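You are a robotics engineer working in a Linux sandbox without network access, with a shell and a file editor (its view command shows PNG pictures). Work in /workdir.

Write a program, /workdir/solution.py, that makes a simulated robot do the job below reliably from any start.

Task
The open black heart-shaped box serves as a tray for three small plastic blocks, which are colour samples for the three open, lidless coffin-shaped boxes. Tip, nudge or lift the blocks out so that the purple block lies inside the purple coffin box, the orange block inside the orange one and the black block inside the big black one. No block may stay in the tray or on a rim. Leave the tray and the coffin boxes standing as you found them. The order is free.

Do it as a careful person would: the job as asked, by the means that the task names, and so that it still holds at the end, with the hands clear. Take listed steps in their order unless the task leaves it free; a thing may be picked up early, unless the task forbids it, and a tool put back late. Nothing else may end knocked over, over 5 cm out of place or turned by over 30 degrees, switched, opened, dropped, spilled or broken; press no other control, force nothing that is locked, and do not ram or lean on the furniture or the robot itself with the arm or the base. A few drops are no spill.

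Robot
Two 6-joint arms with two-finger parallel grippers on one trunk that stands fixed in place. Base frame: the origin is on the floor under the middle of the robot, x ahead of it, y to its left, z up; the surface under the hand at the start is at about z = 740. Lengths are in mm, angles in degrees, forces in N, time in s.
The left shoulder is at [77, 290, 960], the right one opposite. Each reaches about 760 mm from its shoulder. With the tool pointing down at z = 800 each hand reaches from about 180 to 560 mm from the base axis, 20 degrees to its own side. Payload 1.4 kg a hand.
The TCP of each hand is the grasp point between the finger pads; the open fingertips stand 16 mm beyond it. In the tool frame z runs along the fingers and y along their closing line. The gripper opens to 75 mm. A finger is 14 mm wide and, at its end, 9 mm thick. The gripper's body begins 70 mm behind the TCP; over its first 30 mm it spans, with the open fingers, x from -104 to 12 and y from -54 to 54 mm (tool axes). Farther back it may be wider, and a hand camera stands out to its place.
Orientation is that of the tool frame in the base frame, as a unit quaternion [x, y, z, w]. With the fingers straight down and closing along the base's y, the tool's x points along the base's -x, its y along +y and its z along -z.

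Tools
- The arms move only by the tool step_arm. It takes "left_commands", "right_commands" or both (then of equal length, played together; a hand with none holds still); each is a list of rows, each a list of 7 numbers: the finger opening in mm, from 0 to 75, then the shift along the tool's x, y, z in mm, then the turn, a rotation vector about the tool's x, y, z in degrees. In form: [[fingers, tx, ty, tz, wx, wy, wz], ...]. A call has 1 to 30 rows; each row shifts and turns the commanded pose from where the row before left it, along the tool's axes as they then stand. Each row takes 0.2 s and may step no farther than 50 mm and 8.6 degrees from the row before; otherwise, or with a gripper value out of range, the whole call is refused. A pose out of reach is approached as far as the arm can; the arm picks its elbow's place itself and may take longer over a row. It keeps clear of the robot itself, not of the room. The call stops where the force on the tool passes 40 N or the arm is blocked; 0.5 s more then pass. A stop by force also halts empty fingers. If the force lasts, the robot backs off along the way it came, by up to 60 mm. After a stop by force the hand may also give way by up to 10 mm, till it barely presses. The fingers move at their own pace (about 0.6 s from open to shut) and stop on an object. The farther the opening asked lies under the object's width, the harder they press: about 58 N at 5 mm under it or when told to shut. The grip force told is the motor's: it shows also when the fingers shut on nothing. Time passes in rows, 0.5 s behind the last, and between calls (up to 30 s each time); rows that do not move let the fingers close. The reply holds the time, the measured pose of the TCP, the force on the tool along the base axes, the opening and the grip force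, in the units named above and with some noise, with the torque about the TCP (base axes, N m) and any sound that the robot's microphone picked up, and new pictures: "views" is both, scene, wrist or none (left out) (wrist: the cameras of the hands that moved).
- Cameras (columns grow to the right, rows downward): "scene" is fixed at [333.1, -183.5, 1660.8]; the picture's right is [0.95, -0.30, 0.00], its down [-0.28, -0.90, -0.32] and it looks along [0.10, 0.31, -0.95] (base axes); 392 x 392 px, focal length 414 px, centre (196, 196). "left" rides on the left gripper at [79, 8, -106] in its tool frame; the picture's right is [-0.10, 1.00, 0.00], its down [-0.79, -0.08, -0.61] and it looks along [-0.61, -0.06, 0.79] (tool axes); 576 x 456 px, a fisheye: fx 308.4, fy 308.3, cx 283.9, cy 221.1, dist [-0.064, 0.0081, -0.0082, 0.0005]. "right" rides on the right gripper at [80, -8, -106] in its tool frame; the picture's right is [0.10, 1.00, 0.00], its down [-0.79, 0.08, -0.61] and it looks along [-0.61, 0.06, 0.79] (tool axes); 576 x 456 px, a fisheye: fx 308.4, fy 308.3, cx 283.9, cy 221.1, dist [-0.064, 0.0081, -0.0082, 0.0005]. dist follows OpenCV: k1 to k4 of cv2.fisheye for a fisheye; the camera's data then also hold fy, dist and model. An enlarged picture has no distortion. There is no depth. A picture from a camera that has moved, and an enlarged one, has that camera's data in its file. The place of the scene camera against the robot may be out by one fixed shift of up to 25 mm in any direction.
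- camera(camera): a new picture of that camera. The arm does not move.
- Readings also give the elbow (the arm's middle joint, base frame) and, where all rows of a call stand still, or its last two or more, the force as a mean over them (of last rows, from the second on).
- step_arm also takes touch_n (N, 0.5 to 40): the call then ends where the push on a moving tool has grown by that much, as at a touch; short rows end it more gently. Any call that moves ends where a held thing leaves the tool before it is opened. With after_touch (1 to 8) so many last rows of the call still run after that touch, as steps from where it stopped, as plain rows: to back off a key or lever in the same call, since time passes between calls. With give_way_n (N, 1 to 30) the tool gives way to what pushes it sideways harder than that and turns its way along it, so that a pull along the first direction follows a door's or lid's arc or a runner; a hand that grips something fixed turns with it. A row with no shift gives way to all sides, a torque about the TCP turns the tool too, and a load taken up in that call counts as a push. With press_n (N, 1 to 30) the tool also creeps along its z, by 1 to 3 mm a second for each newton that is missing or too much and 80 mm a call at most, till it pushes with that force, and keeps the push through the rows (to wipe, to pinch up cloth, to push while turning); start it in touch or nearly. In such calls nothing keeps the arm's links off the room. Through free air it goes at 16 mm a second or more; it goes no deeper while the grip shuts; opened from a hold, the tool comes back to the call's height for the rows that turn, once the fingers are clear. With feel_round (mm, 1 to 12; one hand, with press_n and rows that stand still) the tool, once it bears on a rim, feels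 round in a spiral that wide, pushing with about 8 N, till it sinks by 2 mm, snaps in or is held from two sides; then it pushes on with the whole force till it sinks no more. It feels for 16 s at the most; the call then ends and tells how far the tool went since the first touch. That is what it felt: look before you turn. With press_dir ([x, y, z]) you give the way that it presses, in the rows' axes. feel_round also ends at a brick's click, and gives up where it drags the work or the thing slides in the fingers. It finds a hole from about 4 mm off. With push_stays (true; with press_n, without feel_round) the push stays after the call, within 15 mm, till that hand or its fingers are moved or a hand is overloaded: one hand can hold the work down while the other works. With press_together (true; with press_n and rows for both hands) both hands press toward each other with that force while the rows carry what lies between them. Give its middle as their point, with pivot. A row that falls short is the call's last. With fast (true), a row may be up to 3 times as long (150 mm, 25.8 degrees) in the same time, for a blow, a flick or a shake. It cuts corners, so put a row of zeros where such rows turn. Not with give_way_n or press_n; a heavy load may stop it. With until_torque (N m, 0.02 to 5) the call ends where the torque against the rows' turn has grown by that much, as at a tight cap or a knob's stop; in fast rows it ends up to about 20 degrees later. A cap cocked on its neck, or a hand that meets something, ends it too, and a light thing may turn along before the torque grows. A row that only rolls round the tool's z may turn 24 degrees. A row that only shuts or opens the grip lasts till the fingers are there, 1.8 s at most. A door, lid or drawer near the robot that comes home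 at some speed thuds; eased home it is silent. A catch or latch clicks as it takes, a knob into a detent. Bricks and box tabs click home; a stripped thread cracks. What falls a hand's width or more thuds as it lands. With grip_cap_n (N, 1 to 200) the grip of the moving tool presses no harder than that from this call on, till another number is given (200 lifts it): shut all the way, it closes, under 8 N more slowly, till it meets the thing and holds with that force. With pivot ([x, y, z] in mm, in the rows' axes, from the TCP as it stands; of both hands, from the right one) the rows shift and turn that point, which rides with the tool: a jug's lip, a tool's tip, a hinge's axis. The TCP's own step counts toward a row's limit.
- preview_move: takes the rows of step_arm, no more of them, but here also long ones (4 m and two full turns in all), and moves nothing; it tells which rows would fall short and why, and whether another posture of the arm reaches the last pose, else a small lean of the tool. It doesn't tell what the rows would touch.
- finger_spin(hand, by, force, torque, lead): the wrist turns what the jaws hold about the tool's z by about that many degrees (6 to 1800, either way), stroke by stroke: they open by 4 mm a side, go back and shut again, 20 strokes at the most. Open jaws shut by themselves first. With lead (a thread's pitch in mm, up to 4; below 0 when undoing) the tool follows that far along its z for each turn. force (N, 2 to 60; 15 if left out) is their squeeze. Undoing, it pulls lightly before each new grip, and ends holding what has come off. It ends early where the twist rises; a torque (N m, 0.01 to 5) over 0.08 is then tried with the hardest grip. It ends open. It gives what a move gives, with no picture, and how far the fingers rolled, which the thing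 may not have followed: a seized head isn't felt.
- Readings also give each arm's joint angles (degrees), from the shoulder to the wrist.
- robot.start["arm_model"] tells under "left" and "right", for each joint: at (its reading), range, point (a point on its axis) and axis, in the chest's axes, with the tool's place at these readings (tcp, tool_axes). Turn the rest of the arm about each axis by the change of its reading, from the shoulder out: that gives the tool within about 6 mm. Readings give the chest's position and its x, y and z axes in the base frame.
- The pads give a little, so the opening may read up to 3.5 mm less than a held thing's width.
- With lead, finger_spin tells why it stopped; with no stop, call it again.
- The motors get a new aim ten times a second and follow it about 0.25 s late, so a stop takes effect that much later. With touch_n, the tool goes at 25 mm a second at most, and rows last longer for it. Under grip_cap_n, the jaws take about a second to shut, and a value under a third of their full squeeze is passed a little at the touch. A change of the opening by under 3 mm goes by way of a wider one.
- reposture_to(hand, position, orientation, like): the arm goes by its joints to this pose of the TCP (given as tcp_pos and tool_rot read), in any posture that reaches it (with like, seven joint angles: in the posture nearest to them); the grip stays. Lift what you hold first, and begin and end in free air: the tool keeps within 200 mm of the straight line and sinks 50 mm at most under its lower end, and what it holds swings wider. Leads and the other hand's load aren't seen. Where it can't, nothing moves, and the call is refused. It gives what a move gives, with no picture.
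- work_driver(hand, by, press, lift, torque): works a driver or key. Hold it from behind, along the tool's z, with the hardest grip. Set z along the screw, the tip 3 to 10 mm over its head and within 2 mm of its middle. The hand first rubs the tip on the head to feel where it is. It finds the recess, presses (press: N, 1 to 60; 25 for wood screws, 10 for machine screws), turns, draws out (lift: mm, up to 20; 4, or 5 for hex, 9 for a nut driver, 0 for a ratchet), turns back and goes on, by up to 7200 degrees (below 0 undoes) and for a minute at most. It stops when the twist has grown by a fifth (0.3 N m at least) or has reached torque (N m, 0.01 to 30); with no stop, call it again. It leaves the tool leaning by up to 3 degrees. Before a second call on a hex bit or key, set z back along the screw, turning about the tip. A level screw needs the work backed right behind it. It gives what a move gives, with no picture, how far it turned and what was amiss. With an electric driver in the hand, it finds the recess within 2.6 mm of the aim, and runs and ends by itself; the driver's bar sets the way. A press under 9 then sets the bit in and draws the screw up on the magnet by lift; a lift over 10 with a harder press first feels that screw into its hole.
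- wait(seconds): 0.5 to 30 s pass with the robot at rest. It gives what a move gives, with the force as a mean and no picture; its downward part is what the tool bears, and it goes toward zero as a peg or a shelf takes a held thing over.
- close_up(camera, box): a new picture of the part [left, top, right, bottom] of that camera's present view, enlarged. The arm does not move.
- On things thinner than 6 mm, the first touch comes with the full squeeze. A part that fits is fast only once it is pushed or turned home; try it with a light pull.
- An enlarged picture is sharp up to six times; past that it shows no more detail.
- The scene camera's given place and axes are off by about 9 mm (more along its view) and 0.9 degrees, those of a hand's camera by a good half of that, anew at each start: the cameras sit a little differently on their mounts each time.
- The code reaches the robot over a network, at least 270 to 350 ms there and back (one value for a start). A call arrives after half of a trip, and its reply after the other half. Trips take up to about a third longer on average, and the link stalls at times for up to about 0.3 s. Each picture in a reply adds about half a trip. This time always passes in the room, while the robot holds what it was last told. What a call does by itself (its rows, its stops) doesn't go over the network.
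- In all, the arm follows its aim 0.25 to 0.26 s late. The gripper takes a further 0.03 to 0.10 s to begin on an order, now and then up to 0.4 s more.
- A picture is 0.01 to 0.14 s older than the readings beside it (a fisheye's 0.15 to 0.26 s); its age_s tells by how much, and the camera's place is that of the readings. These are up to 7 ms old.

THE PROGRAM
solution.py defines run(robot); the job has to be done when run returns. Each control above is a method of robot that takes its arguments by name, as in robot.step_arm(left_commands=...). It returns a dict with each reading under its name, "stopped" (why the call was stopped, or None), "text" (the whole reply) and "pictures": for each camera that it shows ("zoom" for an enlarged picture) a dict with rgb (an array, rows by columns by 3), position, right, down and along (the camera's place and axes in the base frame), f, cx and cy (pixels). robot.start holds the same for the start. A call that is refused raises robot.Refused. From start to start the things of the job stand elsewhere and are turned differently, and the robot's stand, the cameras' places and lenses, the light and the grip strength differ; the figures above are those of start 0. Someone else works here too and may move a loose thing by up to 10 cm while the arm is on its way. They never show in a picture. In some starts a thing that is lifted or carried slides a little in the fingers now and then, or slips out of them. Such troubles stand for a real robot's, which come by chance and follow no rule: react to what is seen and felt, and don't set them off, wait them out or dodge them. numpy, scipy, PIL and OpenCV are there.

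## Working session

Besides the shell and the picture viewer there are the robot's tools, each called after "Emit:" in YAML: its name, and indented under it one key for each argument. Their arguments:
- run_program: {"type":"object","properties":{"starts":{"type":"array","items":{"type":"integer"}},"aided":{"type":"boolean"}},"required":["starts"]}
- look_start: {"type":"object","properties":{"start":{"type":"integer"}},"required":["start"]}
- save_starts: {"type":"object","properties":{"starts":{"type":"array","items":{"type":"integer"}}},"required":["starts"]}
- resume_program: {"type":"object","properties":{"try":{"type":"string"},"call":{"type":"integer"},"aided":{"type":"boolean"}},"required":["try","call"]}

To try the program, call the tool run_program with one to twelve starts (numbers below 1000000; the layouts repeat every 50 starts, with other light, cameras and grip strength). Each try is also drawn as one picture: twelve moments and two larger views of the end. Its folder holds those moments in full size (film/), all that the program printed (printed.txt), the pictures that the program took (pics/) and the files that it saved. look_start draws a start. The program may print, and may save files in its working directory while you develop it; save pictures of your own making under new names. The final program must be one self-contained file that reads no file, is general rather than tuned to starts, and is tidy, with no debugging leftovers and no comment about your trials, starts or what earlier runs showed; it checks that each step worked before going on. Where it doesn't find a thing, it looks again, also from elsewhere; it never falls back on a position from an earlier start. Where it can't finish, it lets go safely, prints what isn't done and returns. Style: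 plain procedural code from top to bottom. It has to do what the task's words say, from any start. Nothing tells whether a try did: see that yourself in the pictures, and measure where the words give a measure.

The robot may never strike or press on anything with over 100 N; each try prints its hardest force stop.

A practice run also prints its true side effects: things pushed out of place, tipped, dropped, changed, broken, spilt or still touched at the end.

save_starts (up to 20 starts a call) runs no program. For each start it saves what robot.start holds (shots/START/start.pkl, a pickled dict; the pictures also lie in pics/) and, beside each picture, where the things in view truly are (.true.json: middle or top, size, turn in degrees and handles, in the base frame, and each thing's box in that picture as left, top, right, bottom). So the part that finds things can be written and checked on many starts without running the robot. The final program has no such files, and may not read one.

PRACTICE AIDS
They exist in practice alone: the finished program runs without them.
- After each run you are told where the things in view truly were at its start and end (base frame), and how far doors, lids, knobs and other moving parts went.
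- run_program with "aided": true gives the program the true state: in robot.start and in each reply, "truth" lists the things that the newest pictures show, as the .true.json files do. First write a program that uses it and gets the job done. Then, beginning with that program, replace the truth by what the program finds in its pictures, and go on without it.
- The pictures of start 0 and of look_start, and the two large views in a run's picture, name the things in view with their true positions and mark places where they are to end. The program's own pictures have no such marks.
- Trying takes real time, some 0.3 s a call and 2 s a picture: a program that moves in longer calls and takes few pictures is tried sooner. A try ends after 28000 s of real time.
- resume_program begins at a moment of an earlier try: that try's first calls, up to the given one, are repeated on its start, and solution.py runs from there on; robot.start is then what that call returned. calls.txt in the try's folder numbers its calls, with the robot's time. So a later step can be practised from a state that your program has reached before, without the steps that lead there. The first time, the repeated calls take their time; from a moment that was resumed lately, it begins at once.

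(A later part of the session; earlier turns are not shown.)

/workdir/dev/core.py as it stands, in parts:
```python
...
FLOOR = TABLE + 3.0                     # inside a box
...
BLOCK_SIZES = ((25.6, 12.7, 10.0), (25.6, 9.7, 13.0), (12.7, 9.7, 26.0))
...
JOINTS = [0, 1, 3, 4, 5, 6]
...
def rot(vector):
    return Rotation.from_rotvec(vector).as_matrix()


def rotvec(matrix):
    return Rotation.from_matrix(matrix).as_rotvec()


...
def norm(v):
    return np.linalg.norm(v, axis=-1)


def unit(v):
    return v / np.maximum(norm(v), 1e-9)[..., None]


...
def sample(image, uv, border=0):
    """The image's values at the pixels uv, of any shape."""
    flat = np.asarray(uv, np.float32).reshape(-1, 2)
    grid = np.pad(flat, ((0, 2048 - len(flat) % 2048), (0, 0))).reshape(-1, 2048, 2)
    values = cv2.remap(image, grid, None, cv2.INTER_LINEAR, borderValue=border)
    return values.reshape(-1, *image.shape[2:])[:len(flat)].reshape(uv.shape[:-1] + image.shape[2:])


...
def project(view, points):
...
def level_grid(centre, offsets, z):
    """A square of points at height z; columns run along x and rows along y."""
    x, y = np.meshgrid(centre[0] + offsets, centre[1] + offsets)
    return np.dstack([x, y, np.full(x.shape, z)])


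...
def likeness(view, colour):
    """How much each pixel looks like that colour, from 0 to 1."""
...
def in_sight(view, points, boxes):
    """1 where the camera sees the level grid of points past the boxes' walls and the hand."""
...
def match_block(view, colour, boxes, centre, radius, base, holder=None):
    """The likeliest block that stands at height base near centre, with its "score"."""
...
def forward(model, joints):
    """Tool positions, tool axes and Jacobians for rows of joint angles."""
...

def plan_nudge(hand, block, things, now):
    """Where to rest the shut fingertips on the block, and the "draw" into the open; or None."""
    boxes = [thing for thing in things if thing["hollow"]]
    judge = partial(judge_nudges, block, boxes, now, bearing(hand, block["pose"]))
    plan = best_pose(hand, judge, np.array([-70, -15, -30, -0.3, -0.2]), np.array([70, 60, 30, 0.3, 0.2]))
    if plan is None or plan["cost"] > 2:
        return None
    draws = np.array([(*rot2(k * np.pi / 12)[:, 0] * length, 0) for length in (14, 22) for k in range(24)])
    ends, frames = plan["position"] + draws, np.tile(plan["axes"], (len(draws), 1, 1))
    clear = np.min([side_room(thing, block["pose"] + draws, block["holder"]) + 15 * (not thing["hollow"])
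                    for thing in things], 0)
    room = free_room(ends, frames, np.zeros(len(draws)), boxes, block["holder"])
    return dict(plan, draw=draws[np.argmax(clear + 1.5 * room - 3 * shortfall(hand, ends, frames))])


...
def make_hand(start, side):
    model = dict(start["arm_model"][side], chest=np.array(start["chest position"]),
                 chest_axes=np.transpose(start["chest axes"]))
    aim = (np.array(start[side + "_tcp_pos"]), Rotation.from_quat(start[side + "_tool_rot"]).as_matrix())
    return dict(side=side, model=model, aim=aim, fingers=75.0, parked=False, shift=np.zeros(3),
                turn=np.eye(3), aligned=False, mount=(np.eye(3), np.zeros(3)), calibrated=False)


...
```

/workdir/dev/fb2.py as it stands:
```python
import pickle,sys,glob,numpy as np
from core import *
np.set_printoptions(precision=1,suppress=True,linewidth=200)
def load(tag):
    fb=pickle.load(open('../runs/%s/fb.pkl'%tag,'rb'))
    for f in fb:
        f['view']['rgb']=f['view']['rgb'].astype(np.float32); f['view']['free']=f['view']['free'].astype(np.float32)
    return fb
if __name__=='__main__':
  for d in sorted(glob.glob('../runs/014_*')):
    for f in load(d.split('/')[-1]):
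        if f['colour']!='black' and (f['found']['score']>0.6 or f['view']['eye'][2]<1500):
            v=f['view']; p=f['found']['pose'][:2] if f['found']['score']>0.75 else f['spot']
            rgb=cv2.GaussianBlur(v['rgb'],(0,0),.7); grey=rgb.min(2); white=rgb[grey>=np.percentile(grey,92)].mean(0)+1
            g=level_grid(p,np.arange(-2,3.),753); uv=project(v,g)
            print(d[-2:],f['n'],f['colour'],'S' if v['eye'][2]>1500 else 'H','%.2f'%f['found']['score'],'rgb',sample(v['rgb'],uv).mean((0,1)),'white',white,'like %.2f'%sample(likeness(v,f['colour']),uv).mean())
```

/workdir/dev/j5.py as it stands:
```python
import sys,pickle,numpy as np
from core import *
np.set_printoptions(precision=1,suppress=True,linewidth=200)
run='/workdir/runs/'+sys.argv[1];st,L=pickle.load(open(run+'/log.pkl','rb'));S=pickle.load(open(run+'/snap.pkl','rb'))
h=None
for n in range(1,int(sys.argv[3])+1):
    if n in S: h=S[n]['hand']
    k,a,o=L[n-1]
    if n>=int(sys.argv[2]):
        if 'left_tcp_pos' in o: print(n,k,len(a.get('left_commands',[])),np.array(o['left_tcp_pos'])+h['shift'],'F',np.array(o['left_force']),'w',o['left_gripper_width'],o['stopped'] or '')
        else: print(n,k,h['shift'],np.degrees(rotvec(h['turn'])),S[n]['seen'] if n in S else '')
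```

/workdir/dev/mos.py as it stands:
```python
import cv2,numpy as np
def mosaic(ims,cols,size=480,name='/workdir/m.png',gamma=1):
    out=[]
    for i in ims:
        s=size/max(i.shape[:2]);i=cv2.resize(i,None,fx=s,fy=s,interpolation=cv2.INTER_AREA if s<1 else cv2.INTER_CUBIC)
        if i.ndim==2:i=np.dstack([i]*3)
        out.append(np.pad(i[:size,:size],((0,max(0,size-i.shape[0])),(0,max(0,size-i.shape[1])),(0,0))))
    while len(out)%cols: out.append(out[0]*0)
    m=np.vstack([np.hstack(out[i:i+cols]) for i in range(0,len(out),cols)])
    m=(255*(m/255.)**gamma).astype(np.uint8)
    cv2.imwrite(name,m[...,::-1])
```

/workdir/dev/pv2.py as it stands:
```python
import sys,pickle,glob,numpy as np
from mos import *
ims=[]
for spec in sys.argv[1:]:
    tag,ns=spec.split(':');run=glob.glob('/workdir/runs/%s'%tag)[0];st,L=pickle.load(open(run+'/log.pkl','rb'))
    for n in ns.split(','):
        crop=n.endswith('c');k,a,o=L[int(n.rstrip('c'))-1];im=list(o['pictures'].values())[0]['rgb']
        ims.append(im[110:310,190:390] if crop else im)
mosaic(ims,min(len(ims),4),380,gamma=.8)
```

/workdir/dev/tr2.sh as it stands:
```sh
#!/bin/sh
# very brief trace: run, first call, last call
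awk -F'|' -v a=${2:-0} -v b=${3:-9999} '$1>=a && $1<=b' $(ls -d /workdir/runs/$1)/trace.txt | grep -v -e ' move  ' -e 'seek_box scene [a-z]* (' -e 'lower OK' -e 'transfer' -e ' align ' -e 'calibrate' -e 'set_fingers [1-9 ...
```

View /workdir/m.png

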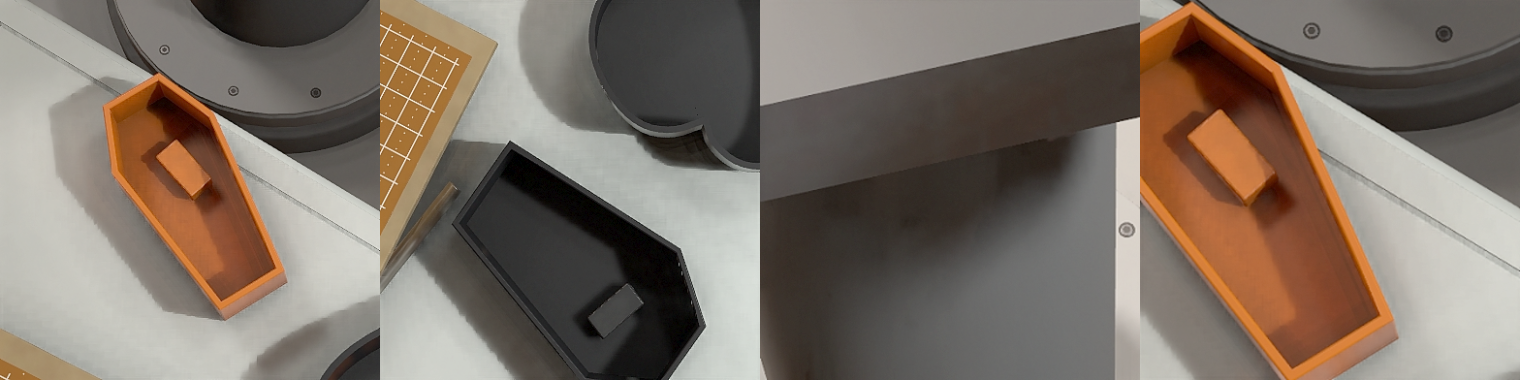

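```bash
cd /workdir/dev; ./tr2.sh 016_start101 126 145; grep -E '^(13[0-9]|14[0-9])\|' ../runs/016_start101/trace.txt | grep -e align -e 'find_block purple' -e seek | cut -c1-130| head -9; python pv2.py 016_start101:129,133c,140,172 016_start106:103,110,130,246 2>&1 | tail -1; python - <<'E'
import pickle
st,L=pickle.load(open('/workdir/runs/016_start101/log.pkl','rb'))
print([(i+1,k[:2],a.get('camera')[0]) for i,(k,a,o) in enumerate(L) if k in('camera','close_up') and (125<i<145 or i>165)])
st,L=pickle.load(open('/workdir/runs/016_start106/log.pkl','rb'))
print([(i+1,k[:2],a.get('camera')[0]) for i,(k,a,o) in enumerate(L) if k in('camera','close_up') and (97<i<135 or 238<i<247)])
E
```

```text
126 pick OK purple
126 release [640. 58 790] [-37 37 -0] cost -3 fall 23
128 release [640 57 790] [-36 36 -3] cost -4 fall 22
135 put OK ['purple']
131|454 align l d[11.4 12.7  1.1] by[0.3 2.4 0.3] r[ 0.1 -0.8 -1.5] at[641.2  59.2 792.1] | p0.93 b0.87 o0.00 t0.45 0.6s
139|471 seek_box scene tray (473 19 225) lift 18 | t0.27 t0.85 t0.37 t0.28 t0.27 t0.27 2.0s
140|471 seek_box scene purple (636 62 226) lift 12 | p0.89 p0.50 p0.19 p0.21 p0.24 p0.18 1.6s
141|471 seek_box scene orange (343 -70 113) lift 4 | o0.94 o0.49 o0.37 o0.18 o0.17 o0.23 2.1s
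142|471 seek_box scene black (565 -78 315) lift 14 | b0.85 b0.36 b0.26 b0.30 b0.17 b0.19 1.7s
142|471 find_block purple near [636.2  62.3] 0.46 purple h26 z743 (601 83 150) 6.5s
142|471 find_block purple near [472.6  18.9] 0.00  0.7s
142|471 find_block purple near [343.4 -70.4] 0.00  0.6s
142|471 find_block purple near [565.1 -77.6] 0.00  0.8s
IndexError: list index out of range
[(128, 'ca', 'l'), (131, 'ca', 'l'), (138, 'ca', 's'), (139, 'cl', 's'), (140, 'cl', 's'), (141, 'cl', 's'), (142, 'cl', 's'), (143, 'cl', 's'), (144, 'cl', 's'), (145, 'cl', 's'), (170, 'ca', 's'), (171, 'cl', 's'), (172, 'cl', 's'), (173, 'cl', 's'), (174, 'cl', 's'), (175, 'cl', 's'), (176, 'cl', 's'), (177, 'cl', 's'), (178, 'cl', 's'), (179, 'cl', 's'), (180, 'cl', 's')]
[(99, 'ca', 's'), (100, 'cl', 's'), (101, 'cl', 's'), (102, 'cl', 's'), (103, 'cl', 's'), (104, 'cl', 's'), (105, 'cl', 's'), (106, 'cl', 's'), (107, 'cl', 's'), (109, 'ca', 'l'), (110, 'cl', 'l'), (119, 'ca', 'l'), (121, 'ca', 'l'), (126, 'ca', 'l'), (127, 'cl', 'l'), (129, 'ca', 'l'), (130, 'cl', 'l'), (133, 'ca', 'l'), (134, 'cl', 'l'), (242, 'ca', 's'), (243, 'cl', 's'), (244, 'cl', 's'), (245, 'cl', 's'), (246, 'cl', 's'), (247, 'cl', 's')]
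```

```bash
cd /workdir/dev; python pv2.py 016_start101:131c,140 016_start106:100,243
```

```text
(no output)
```

View /workdir/m.png

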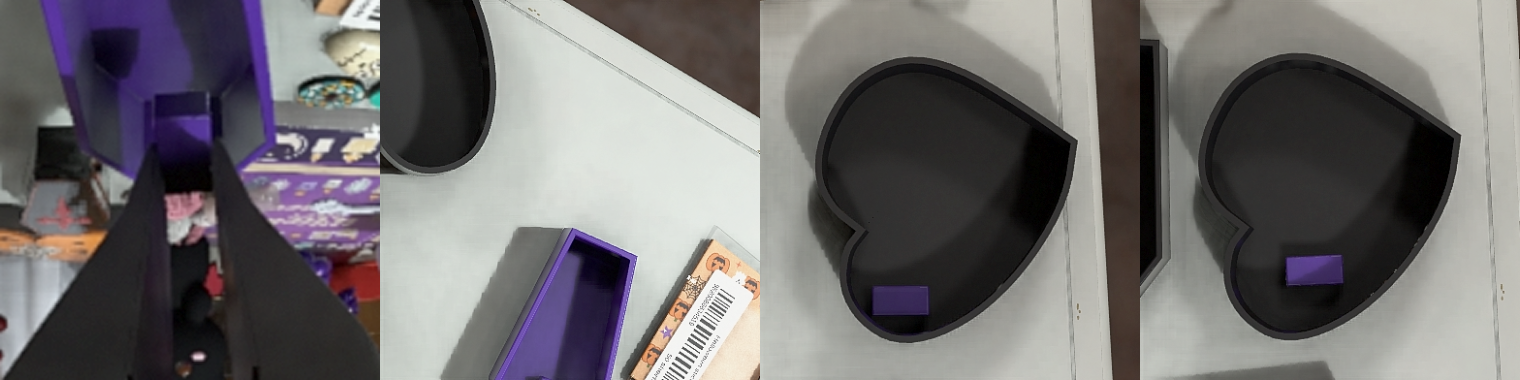

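```bash
cd /workdir/dev; cat > fb4.py <<'E'
from fb2 import *
from mos import *
tag,n,col=sys.argv[1],int(sys.argv[2]),sys.argv[3]
f=[f for f in load(tag) if f['n']==n and f['colour']==col][0]
v=f['view'];p=f['found']['pose'][:2]
g=level_grid(p,np.arange(-30,30,.2),753);uv=project(v,g)
seen=in_sight(v,g,list(f['boxes'].values()))
mosaic([sample(v['rgb'],uv),sample(likeness(v,col),uv)*255,seen*255],3,300)
print(f['found']['pose'],sample(v['rgb'],uv)[150,100:200:10])
for size in BLOCK_SIZES:
    import core; core.BLOCK_SIZES=(size,)
    o=match_block(v,col,list(f['boxes'].values()),p,25,FLOOR,f['boxes']['tray']); print(size,o['score'],o.get('pose'))
E
OMP_NUM_THREADS=1 python fb4.py 016_start106 246 purple
```

```text
[581.1  94.8   0. ] [[ 19.3  19.5  19.5]
 [ 36.1  22.9  59.4]
 [ 74.   47.7 128.7]
 [ 71.8  47.3 122.8]
 [ 69.4  46.9 120.4]
 [ 67.7  45.7 118.1]
 [ 67.2  46.2 116.9]
 [ 65.2  44.1 115. ]
 [ 60.3  41.9 105.1]
 [ 38.6  26.9  65. ]]
(25.6, 12.7, 10.0) 0.31639689207077026 [577.1  98.4   2.5]
(25.6, 9.7, 13.0) 0.533641517162323 [575.9  97.8   2.5]
(12.7, 9.7, 26.0) 0.6340216398239136 [581.1  94.8   0. ]
```

View /workdir/m.png

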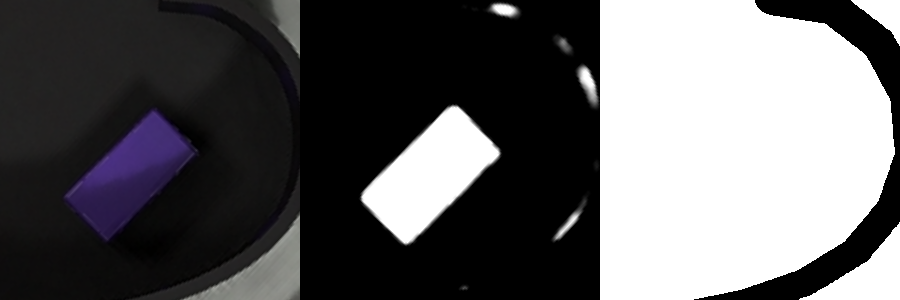

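```bash
cd /workdir/dev; cat > j6.py <<'E'
import sys,pickle,re,numpy as np
from core import *
np.set_printoptions(precision=1,suppress=True,linewidth=200)
import glob
for run in sorted(glob.glob('/workdir/runs/'+sys.argv[1])):
    st,L=pickle.load(open(run+'/log.pkl','rb'));S=pickle.load(open(run+'/snap.pkl','rb'));T=open(run+'/trace.txt').read().split('\n')
    for i,l in enumerate(T):
        if 'plan_nudge' in l and 'NONE' not in l: last=l
        if ' nudge ' in l:
            n=int(l.split('|')[0]);k=max(m for m in S if m<=n);h=S[k]['hand'];v=[float(x) for x in re.findall(r'-?\d+\.?\d*',last.split('plan_nudge')[1])]
            p=np.array(v[:3]);d=np.array(v[7:10]);u=unit(d);F=np.array([u,np.cross([0,0,1],u),[0,0,1]])
            rel=lambda m:F@(np.array(L[m-1][2]['left_tcp_pos'])+h['shift']-p)
            nxt=[x for x in T[i:] if 'find_block '+l.split()[2] in x and 'tray' in x][:1];prv=[x for x in T[:i] if 'find_block '+l.split()[2] in x and float(x.split(']')[1].split()[0])>.6][-1]
            g=lambda x:x.split('] ')[1].rsplit(' ',1)[0].replace('tray ','').replace('z743 ','')
            print(run[-3:],n,v[3:6],'c',v[6],'hov',rel(k-1),'press',rel(k+1),'end',rel(k+2),g(prv),'->',g(nxt[0]) if nxt else '')
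E
python j6.py '016*'
```

```text
102 100 [-103.0, 7.0, 21.0] c -3.6 hov [2.1 1.1 3.5] press [-0.8  2.3  1.7] end [20.8 -1.5 -6.9] 0.97 h13 (493 17 138) -> 0.86 h13 (496 17 144)
102 117 [-103.0, 7.0, 26.0] c -2.4 hov [ 0.2 -0.1  4.5] press [-1.4  5.4  2.2] end [21.8 -1.5 -6.9] 0.86 h13 (496 17 144) -> 0.49 h13 (492 15 144)
102 154 [28.0, 6.0, -20.0] c -3.9 hov [ 0.1 -0.8  3.7] press [-1.7 -1.7  1.3] end [14.2 -1.1  1.8] 0.98 h10 (452 -56 144) -> 0.77 h13 (442 -41 132)
102 194 [-89.0, 11.0, 20.0] c -4.3 hov [-0.9 -0.8  4.3] press [0.2 0.6 1. ] end [21.1 -1.1 -6.4] 0.98 h10 (496 12 144) -> 0.34 h26 (495 20 162)
102 230 [24.0, 5.0, -9.0] c -3.7 hov [-1.8  1.7  4. ] press [-0.6 -1.5  1.4] end [16.  -3.7  1.7] 0.98 h10 (437 -47 114) -> 0.95 h10 (444 -30 108)
102 272 [-87.0, 12.0, 22.0] c -4.0 hov [-0.9  0.7  4.3] press [-1.4  2.2  1.4] end [16.2  3.5  2.6] 0.97 h10 (502 10 144) -> 0.89 h13 (487 4 156)
106 124 [-84.0, 24.0, 30.0] c -0.2 hov [-1.7  1.1  3.2] press [-2.1  1.5  0.5] end [23.6 -0.8 -5.4] 0.97 h10 (577 107 132) -> 0.49 h13 (575 107 144)
106 141 [-77.0, 25.0, 27.0] c -2.3 hov [2.1 1.6 5.7] press [-2.5  3.7  3.6] end [24.4 -1.5 -7.2] 0.61 h13 (575 107 144) -> 0.62 h13 (576 105 150)
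106 216 [-28.0, 32.0, 14.0] c -5.2 hov [2.7 1.3 2. ] press [ 2.   0.2 -3.3] end [19.4  1.9 -3.4] 0.79 h13 (581 102 144) -> 0.45 h13 (570 99 144)
107 113 [-104.0, 7.0, 10.0] c -2.2 hov [ 0.  -1.9  3.2] press [ 0.5 -0.4  0.3] end [21.9  0.  -6.9] 0.87 h13 (504 -24 162) -> 0.87 h13 (506 -23 156)
107 134 [-106.0, 7.0, 10.0] c -1.5 hov [-2.8 -0.6  6. ] press [-1.  -1.   0.4] end [17.8  2.8  1.8] 0.87 h13 (506 -23 156) -> 0.99 h13 (496 -38 162)
107 211 [22.0, 8.0, -7.0] c -4.4 hov [0.5 0.2 4.3] press [ 0.1  1.2 -0.8] end [14.6 -2.6 -0.2] 0.98 h10 (441 -84 126) -> 0.68 h13 (446 -73 120)
107 260 [11.0, 7.0, -8.0] c -3.3 hov [1.5 0.8 4.1] press [ 0.5  0.8 -3.9] end [21.6  0.7 -4.7] 0.92 h13 (432 -63 96) -> 0.69 h13 (443 -58 102)
```

```bash
cd /workdir/dev; python j5.py 016_start107 159 181 | cut -c1-90; python - <<'E'
import pickle,numpy as np
np.set_printoptions(precision=1,suppress=True,linewidth=200)
st,L=pickle.load(open('/workdir/runs/016_start107/log.pkl','rb'))
for n in range(160,180):
    k,a,o=L[n-1]
    if k=='step_arm': print(n,np.array(o['left_joint angles']),np.array(a['left_commands'])[:,1:].sum(0))
E
```

```text
159 step_arm 14 [563.2  22.9 819.7] F [-6.3  1.4 -0.3] w 9.1 
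160 camera [-25.2 -24.   -1.4] [ 3.7 -1.1 -3.4] ['purple', 'tray', 'black']
161 step_arm 10 [565.7  23.5 820.3] F [-7.7  2.3 -0.4] w 9.1 
162 step_arm 12 [575.1  20.3 783.6] F [-7.5  3.9  0.5] w 9.1 
163 step_arm 6 [571.9  19.6 777. ] F [ 2.6 -1.6  0. ] w 9.1 
164 step_arm 6 [575.9  19.2 789.5] F [-0.3 -0.6 -1.1] w 9.1 
165 step_arm 7 [570.8  22.  772.8] F [ 2.6 -0.9  0.7] w 9.1 
166 step_arm 7 [576.2  19.4 789. ] F [-1.9  1.4 -0.7] w 9.1 
167 camera [-25.4 -23.5  -2.5] [ 3.7 -1.2 -3. ] ['purple', 'tray', 'black']
168 step_arm 8 [564.3  25.7 811. ] F [ 2.7 -0.9 -0.6] w 9.1 
169 step_arm 7 [569.3  22.4 820.8] F [ 1.7 -0.9  0.1] w 9.1 
170 step_arm 10 [561.8  23.4 814.3] F [ 7.2 -3.1 -1.3] w 9.1 
171 step_arm 6 [564.3  24.4 820.2] F [-1.4  0.8 -1.6] w 9.1 
172 camera [-25.6 -24.2  -2.5] [ 3.7 -1.3 -3.2] ['purple', 'tray', 'black']
173 step_arm 10 [567.1  24.6 819.8] F [-7.3  3.3  0. ] w 9.1 
174 step_arm 12 [576.5  17.6 784.2] F [-7.   3.5  0.2] w 9.1 
175 step_arm 6 [574.7  21.2 778.8] F [ 3.5 -1.9 -0.5] w 9.1 
176 step_arm 6 [567.6  23.1 774.2] F [ 6.2 -3.9 -0.8] w 9.1 
177 step_arm 7 [575.   18.8 786.8] F [-0.4 -0.9  1.8] w 9.1 
178 step_arm 7 [571.6  21.8 776.4] F [ 6.8 -3.   0.3] w 9.1 
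179 camera [-25.8 -23.7  -2.9] [ 3.7 -1.4 -2.9] ['purple', 'tray', 'black']
180 step_arm 7 [572.2  20.1 780.5] F [-7.9  3.3  0.8] w 9.1 
181 camera [-24.4 -21.9  -2.4] [ 3.7 -1.5 -2.7] ['purple', 'tray', 'black']
161 [24.9 63.9  0.  45.2 41.5 89.2  3.9] [ 0.3  1.7  0.6  1.1  1.9 -1.5]
162 [24.7 69.7  0.  42.3 38.4 88.9  4. ] [ 8.3  2.3 38.3  0.1 -0.8  0.5]
163 [25.  70.   0.  43.1 37.9 89.1  3.6] [ 3.9 -2.6  0.7 -0.6  0.7  0.5]
164 [24.9 69.8  0.  40.8 39.7 89.1  3.9] [-12.2   1.1 -12.7  -0.   -1.4  -0.7]
165 [24.8 70.1  0.  43.7 37.6 89.1  3.9] [15.5  1.4 14.1 -0.1  1.7  0. ]
166 [24.8 69.8  0.  40.8 39.7 89.1  4. ] [-14.1  -1.4 -13.8   0.1  -1.5   0.1]
168 [24.8 65.   0.  44.6 41.9 89.1  3.9] [ -5.7  -1.  -32.6  -0.1   0.9  -0. ]
169 [25.  65.8  0.  41.1 43.8 89.5  4.3] [-0.1 -1.5  4.7 -0.2  0.2 -0.1]
170 [24.7 61.9  0.  50.5 37.5 87.9  4.8] [-0.6  0.1 -7.2  2.1 -2.1 -1.1]
171 [24.4 61.6  0.  49.9 38.  87.6  4.8] [-5.9  1.4 -5.2  0.3 -0.6  0.3]
173 [23.9 64.4  0.  44.3 41.9 86.5  4.3] [10.2  2.7 12.2  0.4  3.3 -0. ]
174 [24.2 70.1  0.  41.3 38.6 86.6  4.1] [ 6.1 -0.8 38.2 -0.4 -1.2  0.5]
175 [24.1 70.8  0.  40.8 39.4 87.   4.5] [ 4.2  3.   0.2 -0.4  0.9 -0.9]
176 [24.2 70.2  0.  42.6 39.5 86.9  4.3] [ 0.6 -2.5 -8.7  0.6  0.4  0.5]
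177 [24.2 70.4  0.  39.9 40.4 86.8  4.4] [-0.1 -0.   5.4 -0.  -0.2 -0.5]
178 [24.  70.2  0.  42.5 38.7 86.7  4.4] [-3.6  0.6 -4.1  0.1 -0.8  0.4]
```

```bash
cd /workdir/dev; cat > j1.py <<'E'
import sys,pickle,glob,numpy as np
from core import *
np.set_printoptions(precision=2,suppress=True,linewidth=200)
def lags(run):
    st,L=pickle.load(open(run+'/log.pkl','rb'));h=make_hand(st,'left');aim,R=h['aim'];prev=None;out=[]
    for n,(k,a,o) in enumerate(L,1):
        if k=='reposture_to' and a['hand']=='left': aim,R=np.array(a['position']),Rotation.from_quat(a['orientation']).as_matrix()
        elif k=='step_arm' and 'left_commands' in a:
            for r in a['left_commands']: aim=aim+R@r[1:4];R=R@rot(np.radians(r[4:]))
        else: continue
        q=np.radians(o['left_joint angles'])[JOINTS];p=np.array(o['left_tcp_pos']);F=Rotation.from_quat(o['left_tool_rot']).as_matrix()
        J=forward(h['model'],q[None])[2][0];lag=np.degrees(np.linalg.lstsq(J,np.r_[aim-p,rotvec(R@F.T)],rcond=None)[0])
        if prev is not None: out.append((n,np.degrees(q-prev),lag,np.degrees(q),p))
        prev=q
    return out
if __name__=='__main__':
    for n,dq,lag,q,p in lags('/workdir/runs/'+sys.argv[1]):
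        if int(sys.argv[2])<=n<=int(sys.argv[3]): print(n,'dq',dq[:5],'lag',lag[:5])
E
python j1.py 016_start107 159 180
cat > j7.py <<'E'
from j1 import *
for run in sorted(glob.glob('/workdir/runs/01[46]_*')):
    D=lags(run);dq=np.array([d[1] for d in D]);lag=np.array([d[2] for d in D]);s=run[-3:]
    for j in (0,1,2,3):
        up=lag[dq[:,j]>0.4,j];dn=lag[dq[:,j]<-0.4,j];s+=' | j%d +%.2f(%.2f) %.2f(%.2f)'%(j,np.median(up),1.48*np.median(abs(up-np.median(up))),np.median(dn),1.48*np.median(abs(dn-np.median(dn))))
    print(s)
E
python j7.py
```

```text
159 dq [-11.6  -3.4  10.3 -18.9  -8.8] lag [-0.36  0.43 -0.2  -0.36 -0.57]
161 dq [-0.6  2.5 -5.3  3.8 -1.5] lag [-0.39  0.76 -0.75  0.72 -0.6 ]
162 dq [-0.2  5.8 -2.9 -3.1 -0.3] lag [-0.28  0.9  -0.71  0.07 -0.42]
163 dq [ 0.3  0.3  0.8 -0.5  0.2] lag [-0.04  0.59 -1.1   0.82  0.17]
164 dq [-0.1 -0.2 -2.3  1.8  0. ] lag [-0.12 -0.5   0.26 -0.09  0.19]
165 dq [-0.1  0.3  2.9 -2.1  0. ] lag [-0.08  0.38 -0.93  0.83  0.26]
166 dq [ 0.  -0.3 -2.9  2.1  0. ] lag [-0.08 -0.89  1.16 -0.57  0.14]
168 dq [ 0.  -4.8  3.8  2.2  0. ] lag [ 0.05 -0.72 -0.99  1.09  0.38]
169 dq [ 0.2  0.8 -3.5  1.9  0.4] lag [0.04 0.18 0.09 0.18 0.16]
170 dq [-0.3 -3.9  9.4 -6.3 -1.6] lag [-0.39 -0.99 -0.11  0.06 -0.57]
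171 dq [-0.3 -0.3 -0.6  0.5 -0.3] lag [-0.38 -1.08 -0.21  0.09 -0.59]
173 dq [-0.5  2.8 -5.6  3.9 -1.1] lag [-0.2   1.04 -1.45  1.34 -0.24]
174 dq [ 0.3  5.7 -3.  -3.3  0.1] lag [ 0.03  1.16 -1.43  0.55  0.44]
175 dq [-0.1  0.7 -0.5  0.8  0.4] lag [-0.06  0.8  -1.37  0.88  0.22]
176 dq [ 0.1 -0.6  1.8  0.1 -0.1] lag [-0.05 -0.58 -1.01  0.85 -0.16]
177 dq [ 0.   0.2 -2.7  0.9 -0.1] lag [-0.14  0.39  0.6  -0.33 -0.21]
178 dq [-0.2 -0.2  2.6 -1.7 -0.1] lag [-0.05 -0.54 -0.69  0.5  -0.07]
180 dq [ 0.2  0.  -1.   0.6 -0.1] lag [ 0.07  1.1  -1.89  1.31 -0.06]
t50 | j0 +0.18(0.07) -0.28(0.09) | j1 +0.91(0.26) -0.84(0.34) | j2 +0.07(0.49) -0.41(0.66) | j3 +0.21(0.44) -0.19(0.32)
t55 | j0 +0.17(0.04) -0.18(0.13) | j1 +0.67(0.20) -0.96(0.31) | j2 +0.44(0.46) -0.07(0.41) | j3 +-0.05(0.33) -0.32(0.38)
t58 | j0 +0.11(0.02) -0.19(0.07) | j1 +0.48(0.31) -0.96(0.52) | j2 +0.12(0.50) 0.28(0.68) | j3 +-0.01(0.45) -0.10(0.55)
t62 | j0 +0.18(0.06) -0.23(0.03) | j1 +0.57(0.31) -1.02(0.49) | j2 +0.38(0.72) 0.14(0.77) | j3 +-0.00(0.26) -0.39(0.53)
t64 | j0 +0.21(0.02) -0.22(0.12) | j1 +0.73(0.38) -0.85(0.32) | j2 +-0.06(0.34) -0.23(0.95) | j3 +0.17(0.58) -0.23(0.57)
t83 | j0 +0.20(0.09) -0.23(0.07) | j1 +0.77(0.33) -1.00(0.40) | j2 +0.25(0.63) -0.08(0.48) | j3 +0.07(0.33) -0.29(0.54)
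101 | j0 +0.25(0.08) -0.19(0.05) | j1 +0.72(0.17) -0.81(0.30) | j2 +0.22(0.40) -0.36(0.36) | j3 +0.30(0.29) -0.20(0.35)
102 | j0 +0.26(0.08) -0.27(0.11) | j1 +0.78(0.26) -0.98(0.28) | j2 +0.30(0.35) -0.34(0.42) | j3 +0.27(0.36) -0.26(0.41)
103 | j0 +0.18(0.11) -0.15(0.07) | j1 +0.65(0.34) -0.82(0.35) | j2 +0.29(0.30) 0.01(0.79) | j3 +-0.08(0.52) -0.19(0.43)
104 | j0 +0.18(0.13) -0.22(0.07) | j1 +0.65(0.36) -0.84(0.38) | j2 +0.30(0.44) -0.21(0.76) | j3 +0.27(0.38) -0.24(0.39)
106 | j0 +0.21(0.06) -0.20(0.11) | j1 +0.80(0.22) -0.89(0.25) | j2 +0.23(0.32) -0.33(0.38) | j3 +0.17(0.32) -0.17(0.38)
107 | j0 +0.19(0.10) -0.23(0.09) | j1 +0.68(0.39) -0.91(0.46) | j2 +0.15(0.54) -0.11(0.76) | j3 +0.08(0.48) -0.03(0.58)
```

```bash
cd /workdir/dev; cat ../runs/01[46]_*/trace.txt | grep ' move ' | grep -o ' n[0-9]* ' | sort | uniq -c | tr '\n' ' '; echo; cat ../runs/01[46]_*/trace.txt | grep -c 'move FAIL'; cat > j8.py <<'E'
from j1 import *
np.set_printoptions(precision=1,suppress=True,linewidth=200)
R=[]
for run in sorted(glob.glob('/workdir/runs/01[46]_*')):
    st,L=pickle.load(open(run+'/log.pkl','rb'));h=make_hand(st,'left');aim,F=h['aim'];prev=None
    for n,(k,a,o) in enumerate(L,1):
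        if k=='reposture_to' and a['hand']=='left': aim,F=np.array(a['position']),Rotation.from_quat(a['orientation']).as_matrix()
        elif k=='step_arm' and 'left_commands' in a:
            for r in a['left_commands']: aim=aim+F@r[1:4];F=F@rot(np.radians(r[4:]))
        else: continue
        p=np.array(o['left_tcp_pos']);u=unit(np.r_[p[:2]-[77,290],0]);B=np.array([u,np.cross([0,0,1],u),[0,0,1]])
        if prev is not None and p[2]<840 and norm(aim-prev[0])>0.1: R.append(np.r_[B@(aim-prev[0]),B@(p-prev[1]),B@(prev[0]-prev[1]),B@(aim-p),norm(p[:2]-[77,290])])
        prev=(aim.copy(),p)
R=np.array(R);np.save('cart.npy',R);d=R[:,3:6];lag=R[:,9:12]
for ax,name in enumerate(('radial','tang','z')):
    print(name)
    for lo,hi in ((-100,-20),(-20,-8),(-8,-4),(-4,-1.5),(-1.5,-.5),(-.5,.5),(.5,1.5),(1.5,4),(4,8),(8,20),(20,100)):
        m=(d[:,ax]>lo)&(d[:,ax]<=hi)&((norm(d)<20)|(abs(d[:,ax])>0.7*norm(d)))
        if m.sum()>3: print('  moved %5.1f..%5.1f n%3d lag'%(lo,hi,m.sum()),np.percentile(lag[m,ax],[10,50,90]))
E
python j8.py
```

```text
    348  n1      132  n2       44  n3       17  n4       33  n5        1  n6  
13
radial
  moved -20.0.. -8.0 n 14 lag [-1.8  1.6  2.6]
  moved  -8.0.. -4.0 n 51 lag [-3.1  0.7  3. ]
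  moved  -4.0.. -1.5 n113 lag [-2.7  1.2  2.8]
  moved  -1.5.. -0.5 n 51 lag [-2.5 -0.1  2.6]
  moved  -0.5..  0.5 n 98 lag [-2.6  1.1  3.8]
  moved   0.5..  1.5 n 80 lag [-2.8  0.1  3.7]
  moved   1.5..  4.0 n150 lag [-1.4  1.2  3.4]
  moved   4.0..  8.0 n 77 lag [-1.8 -0.   2.7]
  moved   8.0.. 20.0 n 17 lag [-2.9  0.   3.1]
  moved  20.0..100.0 n  4 lag [-0.4  0.2  1.1]
tang
  moved -100.0..-20.0 n 15 lag [-2.2 -1.3  0.2]
  moved -20.0.. -8.0 n 15 lag [-3.6 -1.2 -0.1]
  moved  -8.0.. -4.0 n 13 lag [-2.  -1.3  1.1]
  moved  -4.0.. -1.5 n 73 lag [-2.2 -0.8  0.8]
  moved  -1.5.. -0.5 n114 lag [-2.  -0.6  0.6]
  moved  -0.5..  0.5 n219 lag [-1.6 -0.   1.5]
  moved   0.5..  1.5 n117 lag [-0.8  0.5  2.2]
  moved   1.5..  4.0 n 74 lag [-0.5  1.3  2.7]
  moved   4.0..  8.0 n 13 lag [-0.8  1.6  3. ]
  moved   8.0.. 20.0 n 18 lag [0.8 1.9 4.6]
  moved  20.0..100.0 n 12 lag [0.6 1.3 2.2]
z
  moved -100.0..-20.0 n119 lag [-8.4 -5.7 -3.2]
  moved -20.0.. -8.0 n 92 lag [-9.  -5.7  7. ]
  moved  -8.0.. -4.0 n 80 lag [-8.6 -2.7  9.5]
  moved  -4.0.. -1.5 n 91 lag [-9.3 -4.2  7.8]
  moved  -1.5.. -0.5 n 53 lag [-7.6 -3.7  5.8]
  moved  -0.5..  0.5 n 68 lag [-6.3 -3.1  7.8]
  moved   0.5..  1.5 n 46 lag [-5.1  1.8 10.2]
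  moved   1.5..  4.0 n 80 lag [-5.2  6.9 11.3]
  moved   4.0..  8.0 n 87 lag [-4.5  7.8 11.3]
  moved   8.0.. 20.0 n 53 lag [1.3 6.4 9.8]
  moved  20.0..100.0 n102 lag [ 7.4  9.9 11.8]
```

```bash
cd /workdir/dev; cat > j9.py <<'E'
from j1 import *
import re
np.set_printoptions(precision=2,suppress=True,linewidth=200)
X=[]
for run in sorted(glob.glob('/workdir/runs/'+sys.argv[1])):
    st,L=pickle.load(open(run+'/log.pkl','rb'));S=pickle.load(open(run+'/snap.pkl','rb'));h=make_hand(st,'left');aim,F=h['aim'];A={};P={}
    for n,(k,a,o) in enumerate(L,1):
        if k=='reposture_to' and a['hand']=='left': aim,F=np.array(a['position']),Rotation.from_quat(a['orientation']).as_matrix()
        elif k=='step_arm' and 'left_commands' in a:
            for r in a['left_commands']: aim=aim+F@r[1:4];F=F@rot(np.radians(r[4:]))
        A[n]=aim.copy();P[n]=np.array(o['left_tcp_pos']) if 'left_tcp_pos' in o else P.get(n-1)
    for l in open(run+'/trace.txt'):
        m=re.match(r'(\d+)\|\d+ move (FAIL)? ?\[(.*?)\] n(\d+)',l)
        if not m: continue
        n,k=int(m[1]),int(m[4]);ks=[s for s in S if s<=n]
        if not ks: continue
        tgt=np.array(m[3].split(),float)-S[max(ks)]['hand']['shift'];u=unit(np.r_[tgt[:2]-[77,290],0]);B=np.array([u,np.cross([0,0,1],u),[0,0,1]])
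        for c in range(n-k+1,n+1):
            want=tgt-P[c-1];X.append(np.r_[B@want,B@(A[c]-A[c-1]-want),B@(P[c]-tgt),c-(n-k+1)])
X=np.array(X);w=norm(X[:,:3])
for lo,hi in((0,4),(4,8),(8,14),(14,25),(25,60),(60,400)):
    m=(w>lo)&(w<=hi);s='%d-%d n%d rms%s'%(lo,hi,m.sum(),np.sqrt((X[m,6:9]**2).mean(0)))
    for ax in range(3):
        c=np.linalg.lstsq(np.c_[X[m,:6],np.ones(m.sum())],X[m,6+ax],rcond=None)[0];res=X[m,6+ax]-np.c_[X[m,:6],np.ones(m.sum())]@c
        s+='\n     ax%d want%s lead%s c%.1f res %.1f'%(ax,c[:3],c[3:6],c[6],res.std()) if ax!=1 else ''
    print(s)
E
python j9.py '01[46]_*'
```

```text
0-4 n253 rms[1.76 0.64 2.6 ]
     ax0 want[ 0.19 -0.04 -0.21] lead[ 0.48  0.01 -0.13] c0.2 res 1.5
     ax2 want[ 0.19 -0.26 -0.1 ] lead[ 0.45  0.25 -0.13] c-0.3 res 2.4
4-8 n243 rms[1.94 0.61 3.61]
     ax0 want[ 0.11 -0.05 -0.03] lead[ 0.64  0.14 -0.17] c-0.0 res 1.7
     ax2 want[0.26 0.02 0.03] lead[ 0.69  0.4  -0.23] c-0.2 res 3.3
8-14 n77 rms[2.34 0.62 4.41]
     ax0 want[-0.01 -0.    0.07] lead[ 0.95  0.34 -0.21] c-0.3 res 1.7
     ax2 want[ 0.26 -0.14  0.09] lead[ 0.81  0.92 -0.11] c0.0 res 3.5
14-25 n76 rms[2.15 0.74 3.85]
     ax0 want[ 0.04 -0.02 -0.02] lead[ 0.26 -0.03  0.01] c0.2 res 2.0
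     ax2 want[ 0.21 -0.08 -0.07] lead[ 0.37 -0.17 -0.03] c0.0 res 3.4
25-60 n209 rms[1.79 0.76 3.55]
     ax0 want[ 0.01 -0.   -0.  ] lead[ 0.33 -0.11 -0.09] c-0.7 res 1.4
     ax2 want[ 0.08 -0.01 -0.02] lead[ 0.55 -0.12 -0.2 ] c-1.6 res 2.1
60-400 n97 rms[1.52 1.47 2.39]
     ax0 want[0.   0.   0.01] lead[ 0.5  -0.1  -0.14] c-0.2 res 1.2
     ax2 want[ 0.01 -0.    0.02] lead[ 0.17 -0.13 -0.05] c-0.2 res 2.0
```

```bash
cd /workdir/dev; cat > j10.py <<'E'
from j1 import *
np.set_printoptions(precision=2,suppress=True,linewidth=200)
rows=[]
for run in sorted(glob.glob('/workdir/runs/01[46]_*')):
    st,L=pickle.load(open(run+'/log.pkl','rb'));h=make_hand(st,'left')
    for n,dq,lag,q,p in lags(run):
        o=L[n-1][2]
        if p[2]>840 or p[2]<785: continue
        J=forward(h['model'],np.radians(q)[None])[2][0];W=np.r_[np.array(o['left_force'])/1000,o['left_ft_torque']]
        x=J@np.radians(lag);rows.append((J.T@W,lag,dq,J[:3].T@x[:3]/1000,J[3:].T@np.degrees(x[3:]),run[-3:]))
T,LG,DQ,CX,CR=(np.array([r[i] for r in rows]) for i in range(5))
for j in range(5):
    for nm,A in(('joint',np.c_[LG[:,j],np.ones(len(T))]),('joint+cart',np.c_[LG[:,j],CX[:,j],CR[:,j],np.ones(len(T))])):
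        c=np.linalg.lstsq(A,T[:,j],rcond=None)[0];print(j,nm,c,'res %.2f of %.2f'%((T[:,j]-A@c).std(),T[:,j].std()))
    print('   tau moving +',np.percentile(T[DQ[:,j]>.5,j],[10,50,90]),'-',np.percentile(T[DQ[:,j]<-.5,j],[10,50,90]))
E
python j10.py
```

```text
0 joint [-0.82 -0.01] res 0.33 of 0.36
0 joint+cart [-0.93  0.03 -0.06 -0.01] res 0.33 of 0.36
   tau moving + [-0.57 -0.25  0.24] - [-0.18  0.19  0.65]
1 joint [0.11 0.34] res 0.69 of 0.70
1 joint+cart [ 0.62 -0.03 -0.46  0.28] res 0.66 of 0.70
   tau moving + [-0.3   0.62  1.22] - [-0.7   0.01  1.23]
2 joint [-0.64  0.3 ] res 1.19 of 1.26
2 joint+cart [-0.58  0.29 -0.24  0.46] res 1.03 of 1.26
   tau moving + [-1.72 -0.9   1.26] - [-0.61  1.17  2.08]
3 joint [0.36 0.22] res 1.12 of 1.13
3 joint+cart [-0.22 -0.27  1.24  0.41] res 0.88 of 1.13
   tau moving + [-1.19  0.32  1.74] - [-1.49 -0.01  1.7 ]
4 joint [0.   0.01] res 0.12 of 0.12
4 joint+cart [-0.54 -0.35  0.62  0.  ] res 0.10 of 0.12
   tau moving + [-0.12  0.03  0.18] - [-0.18  0.02  0.15]
```

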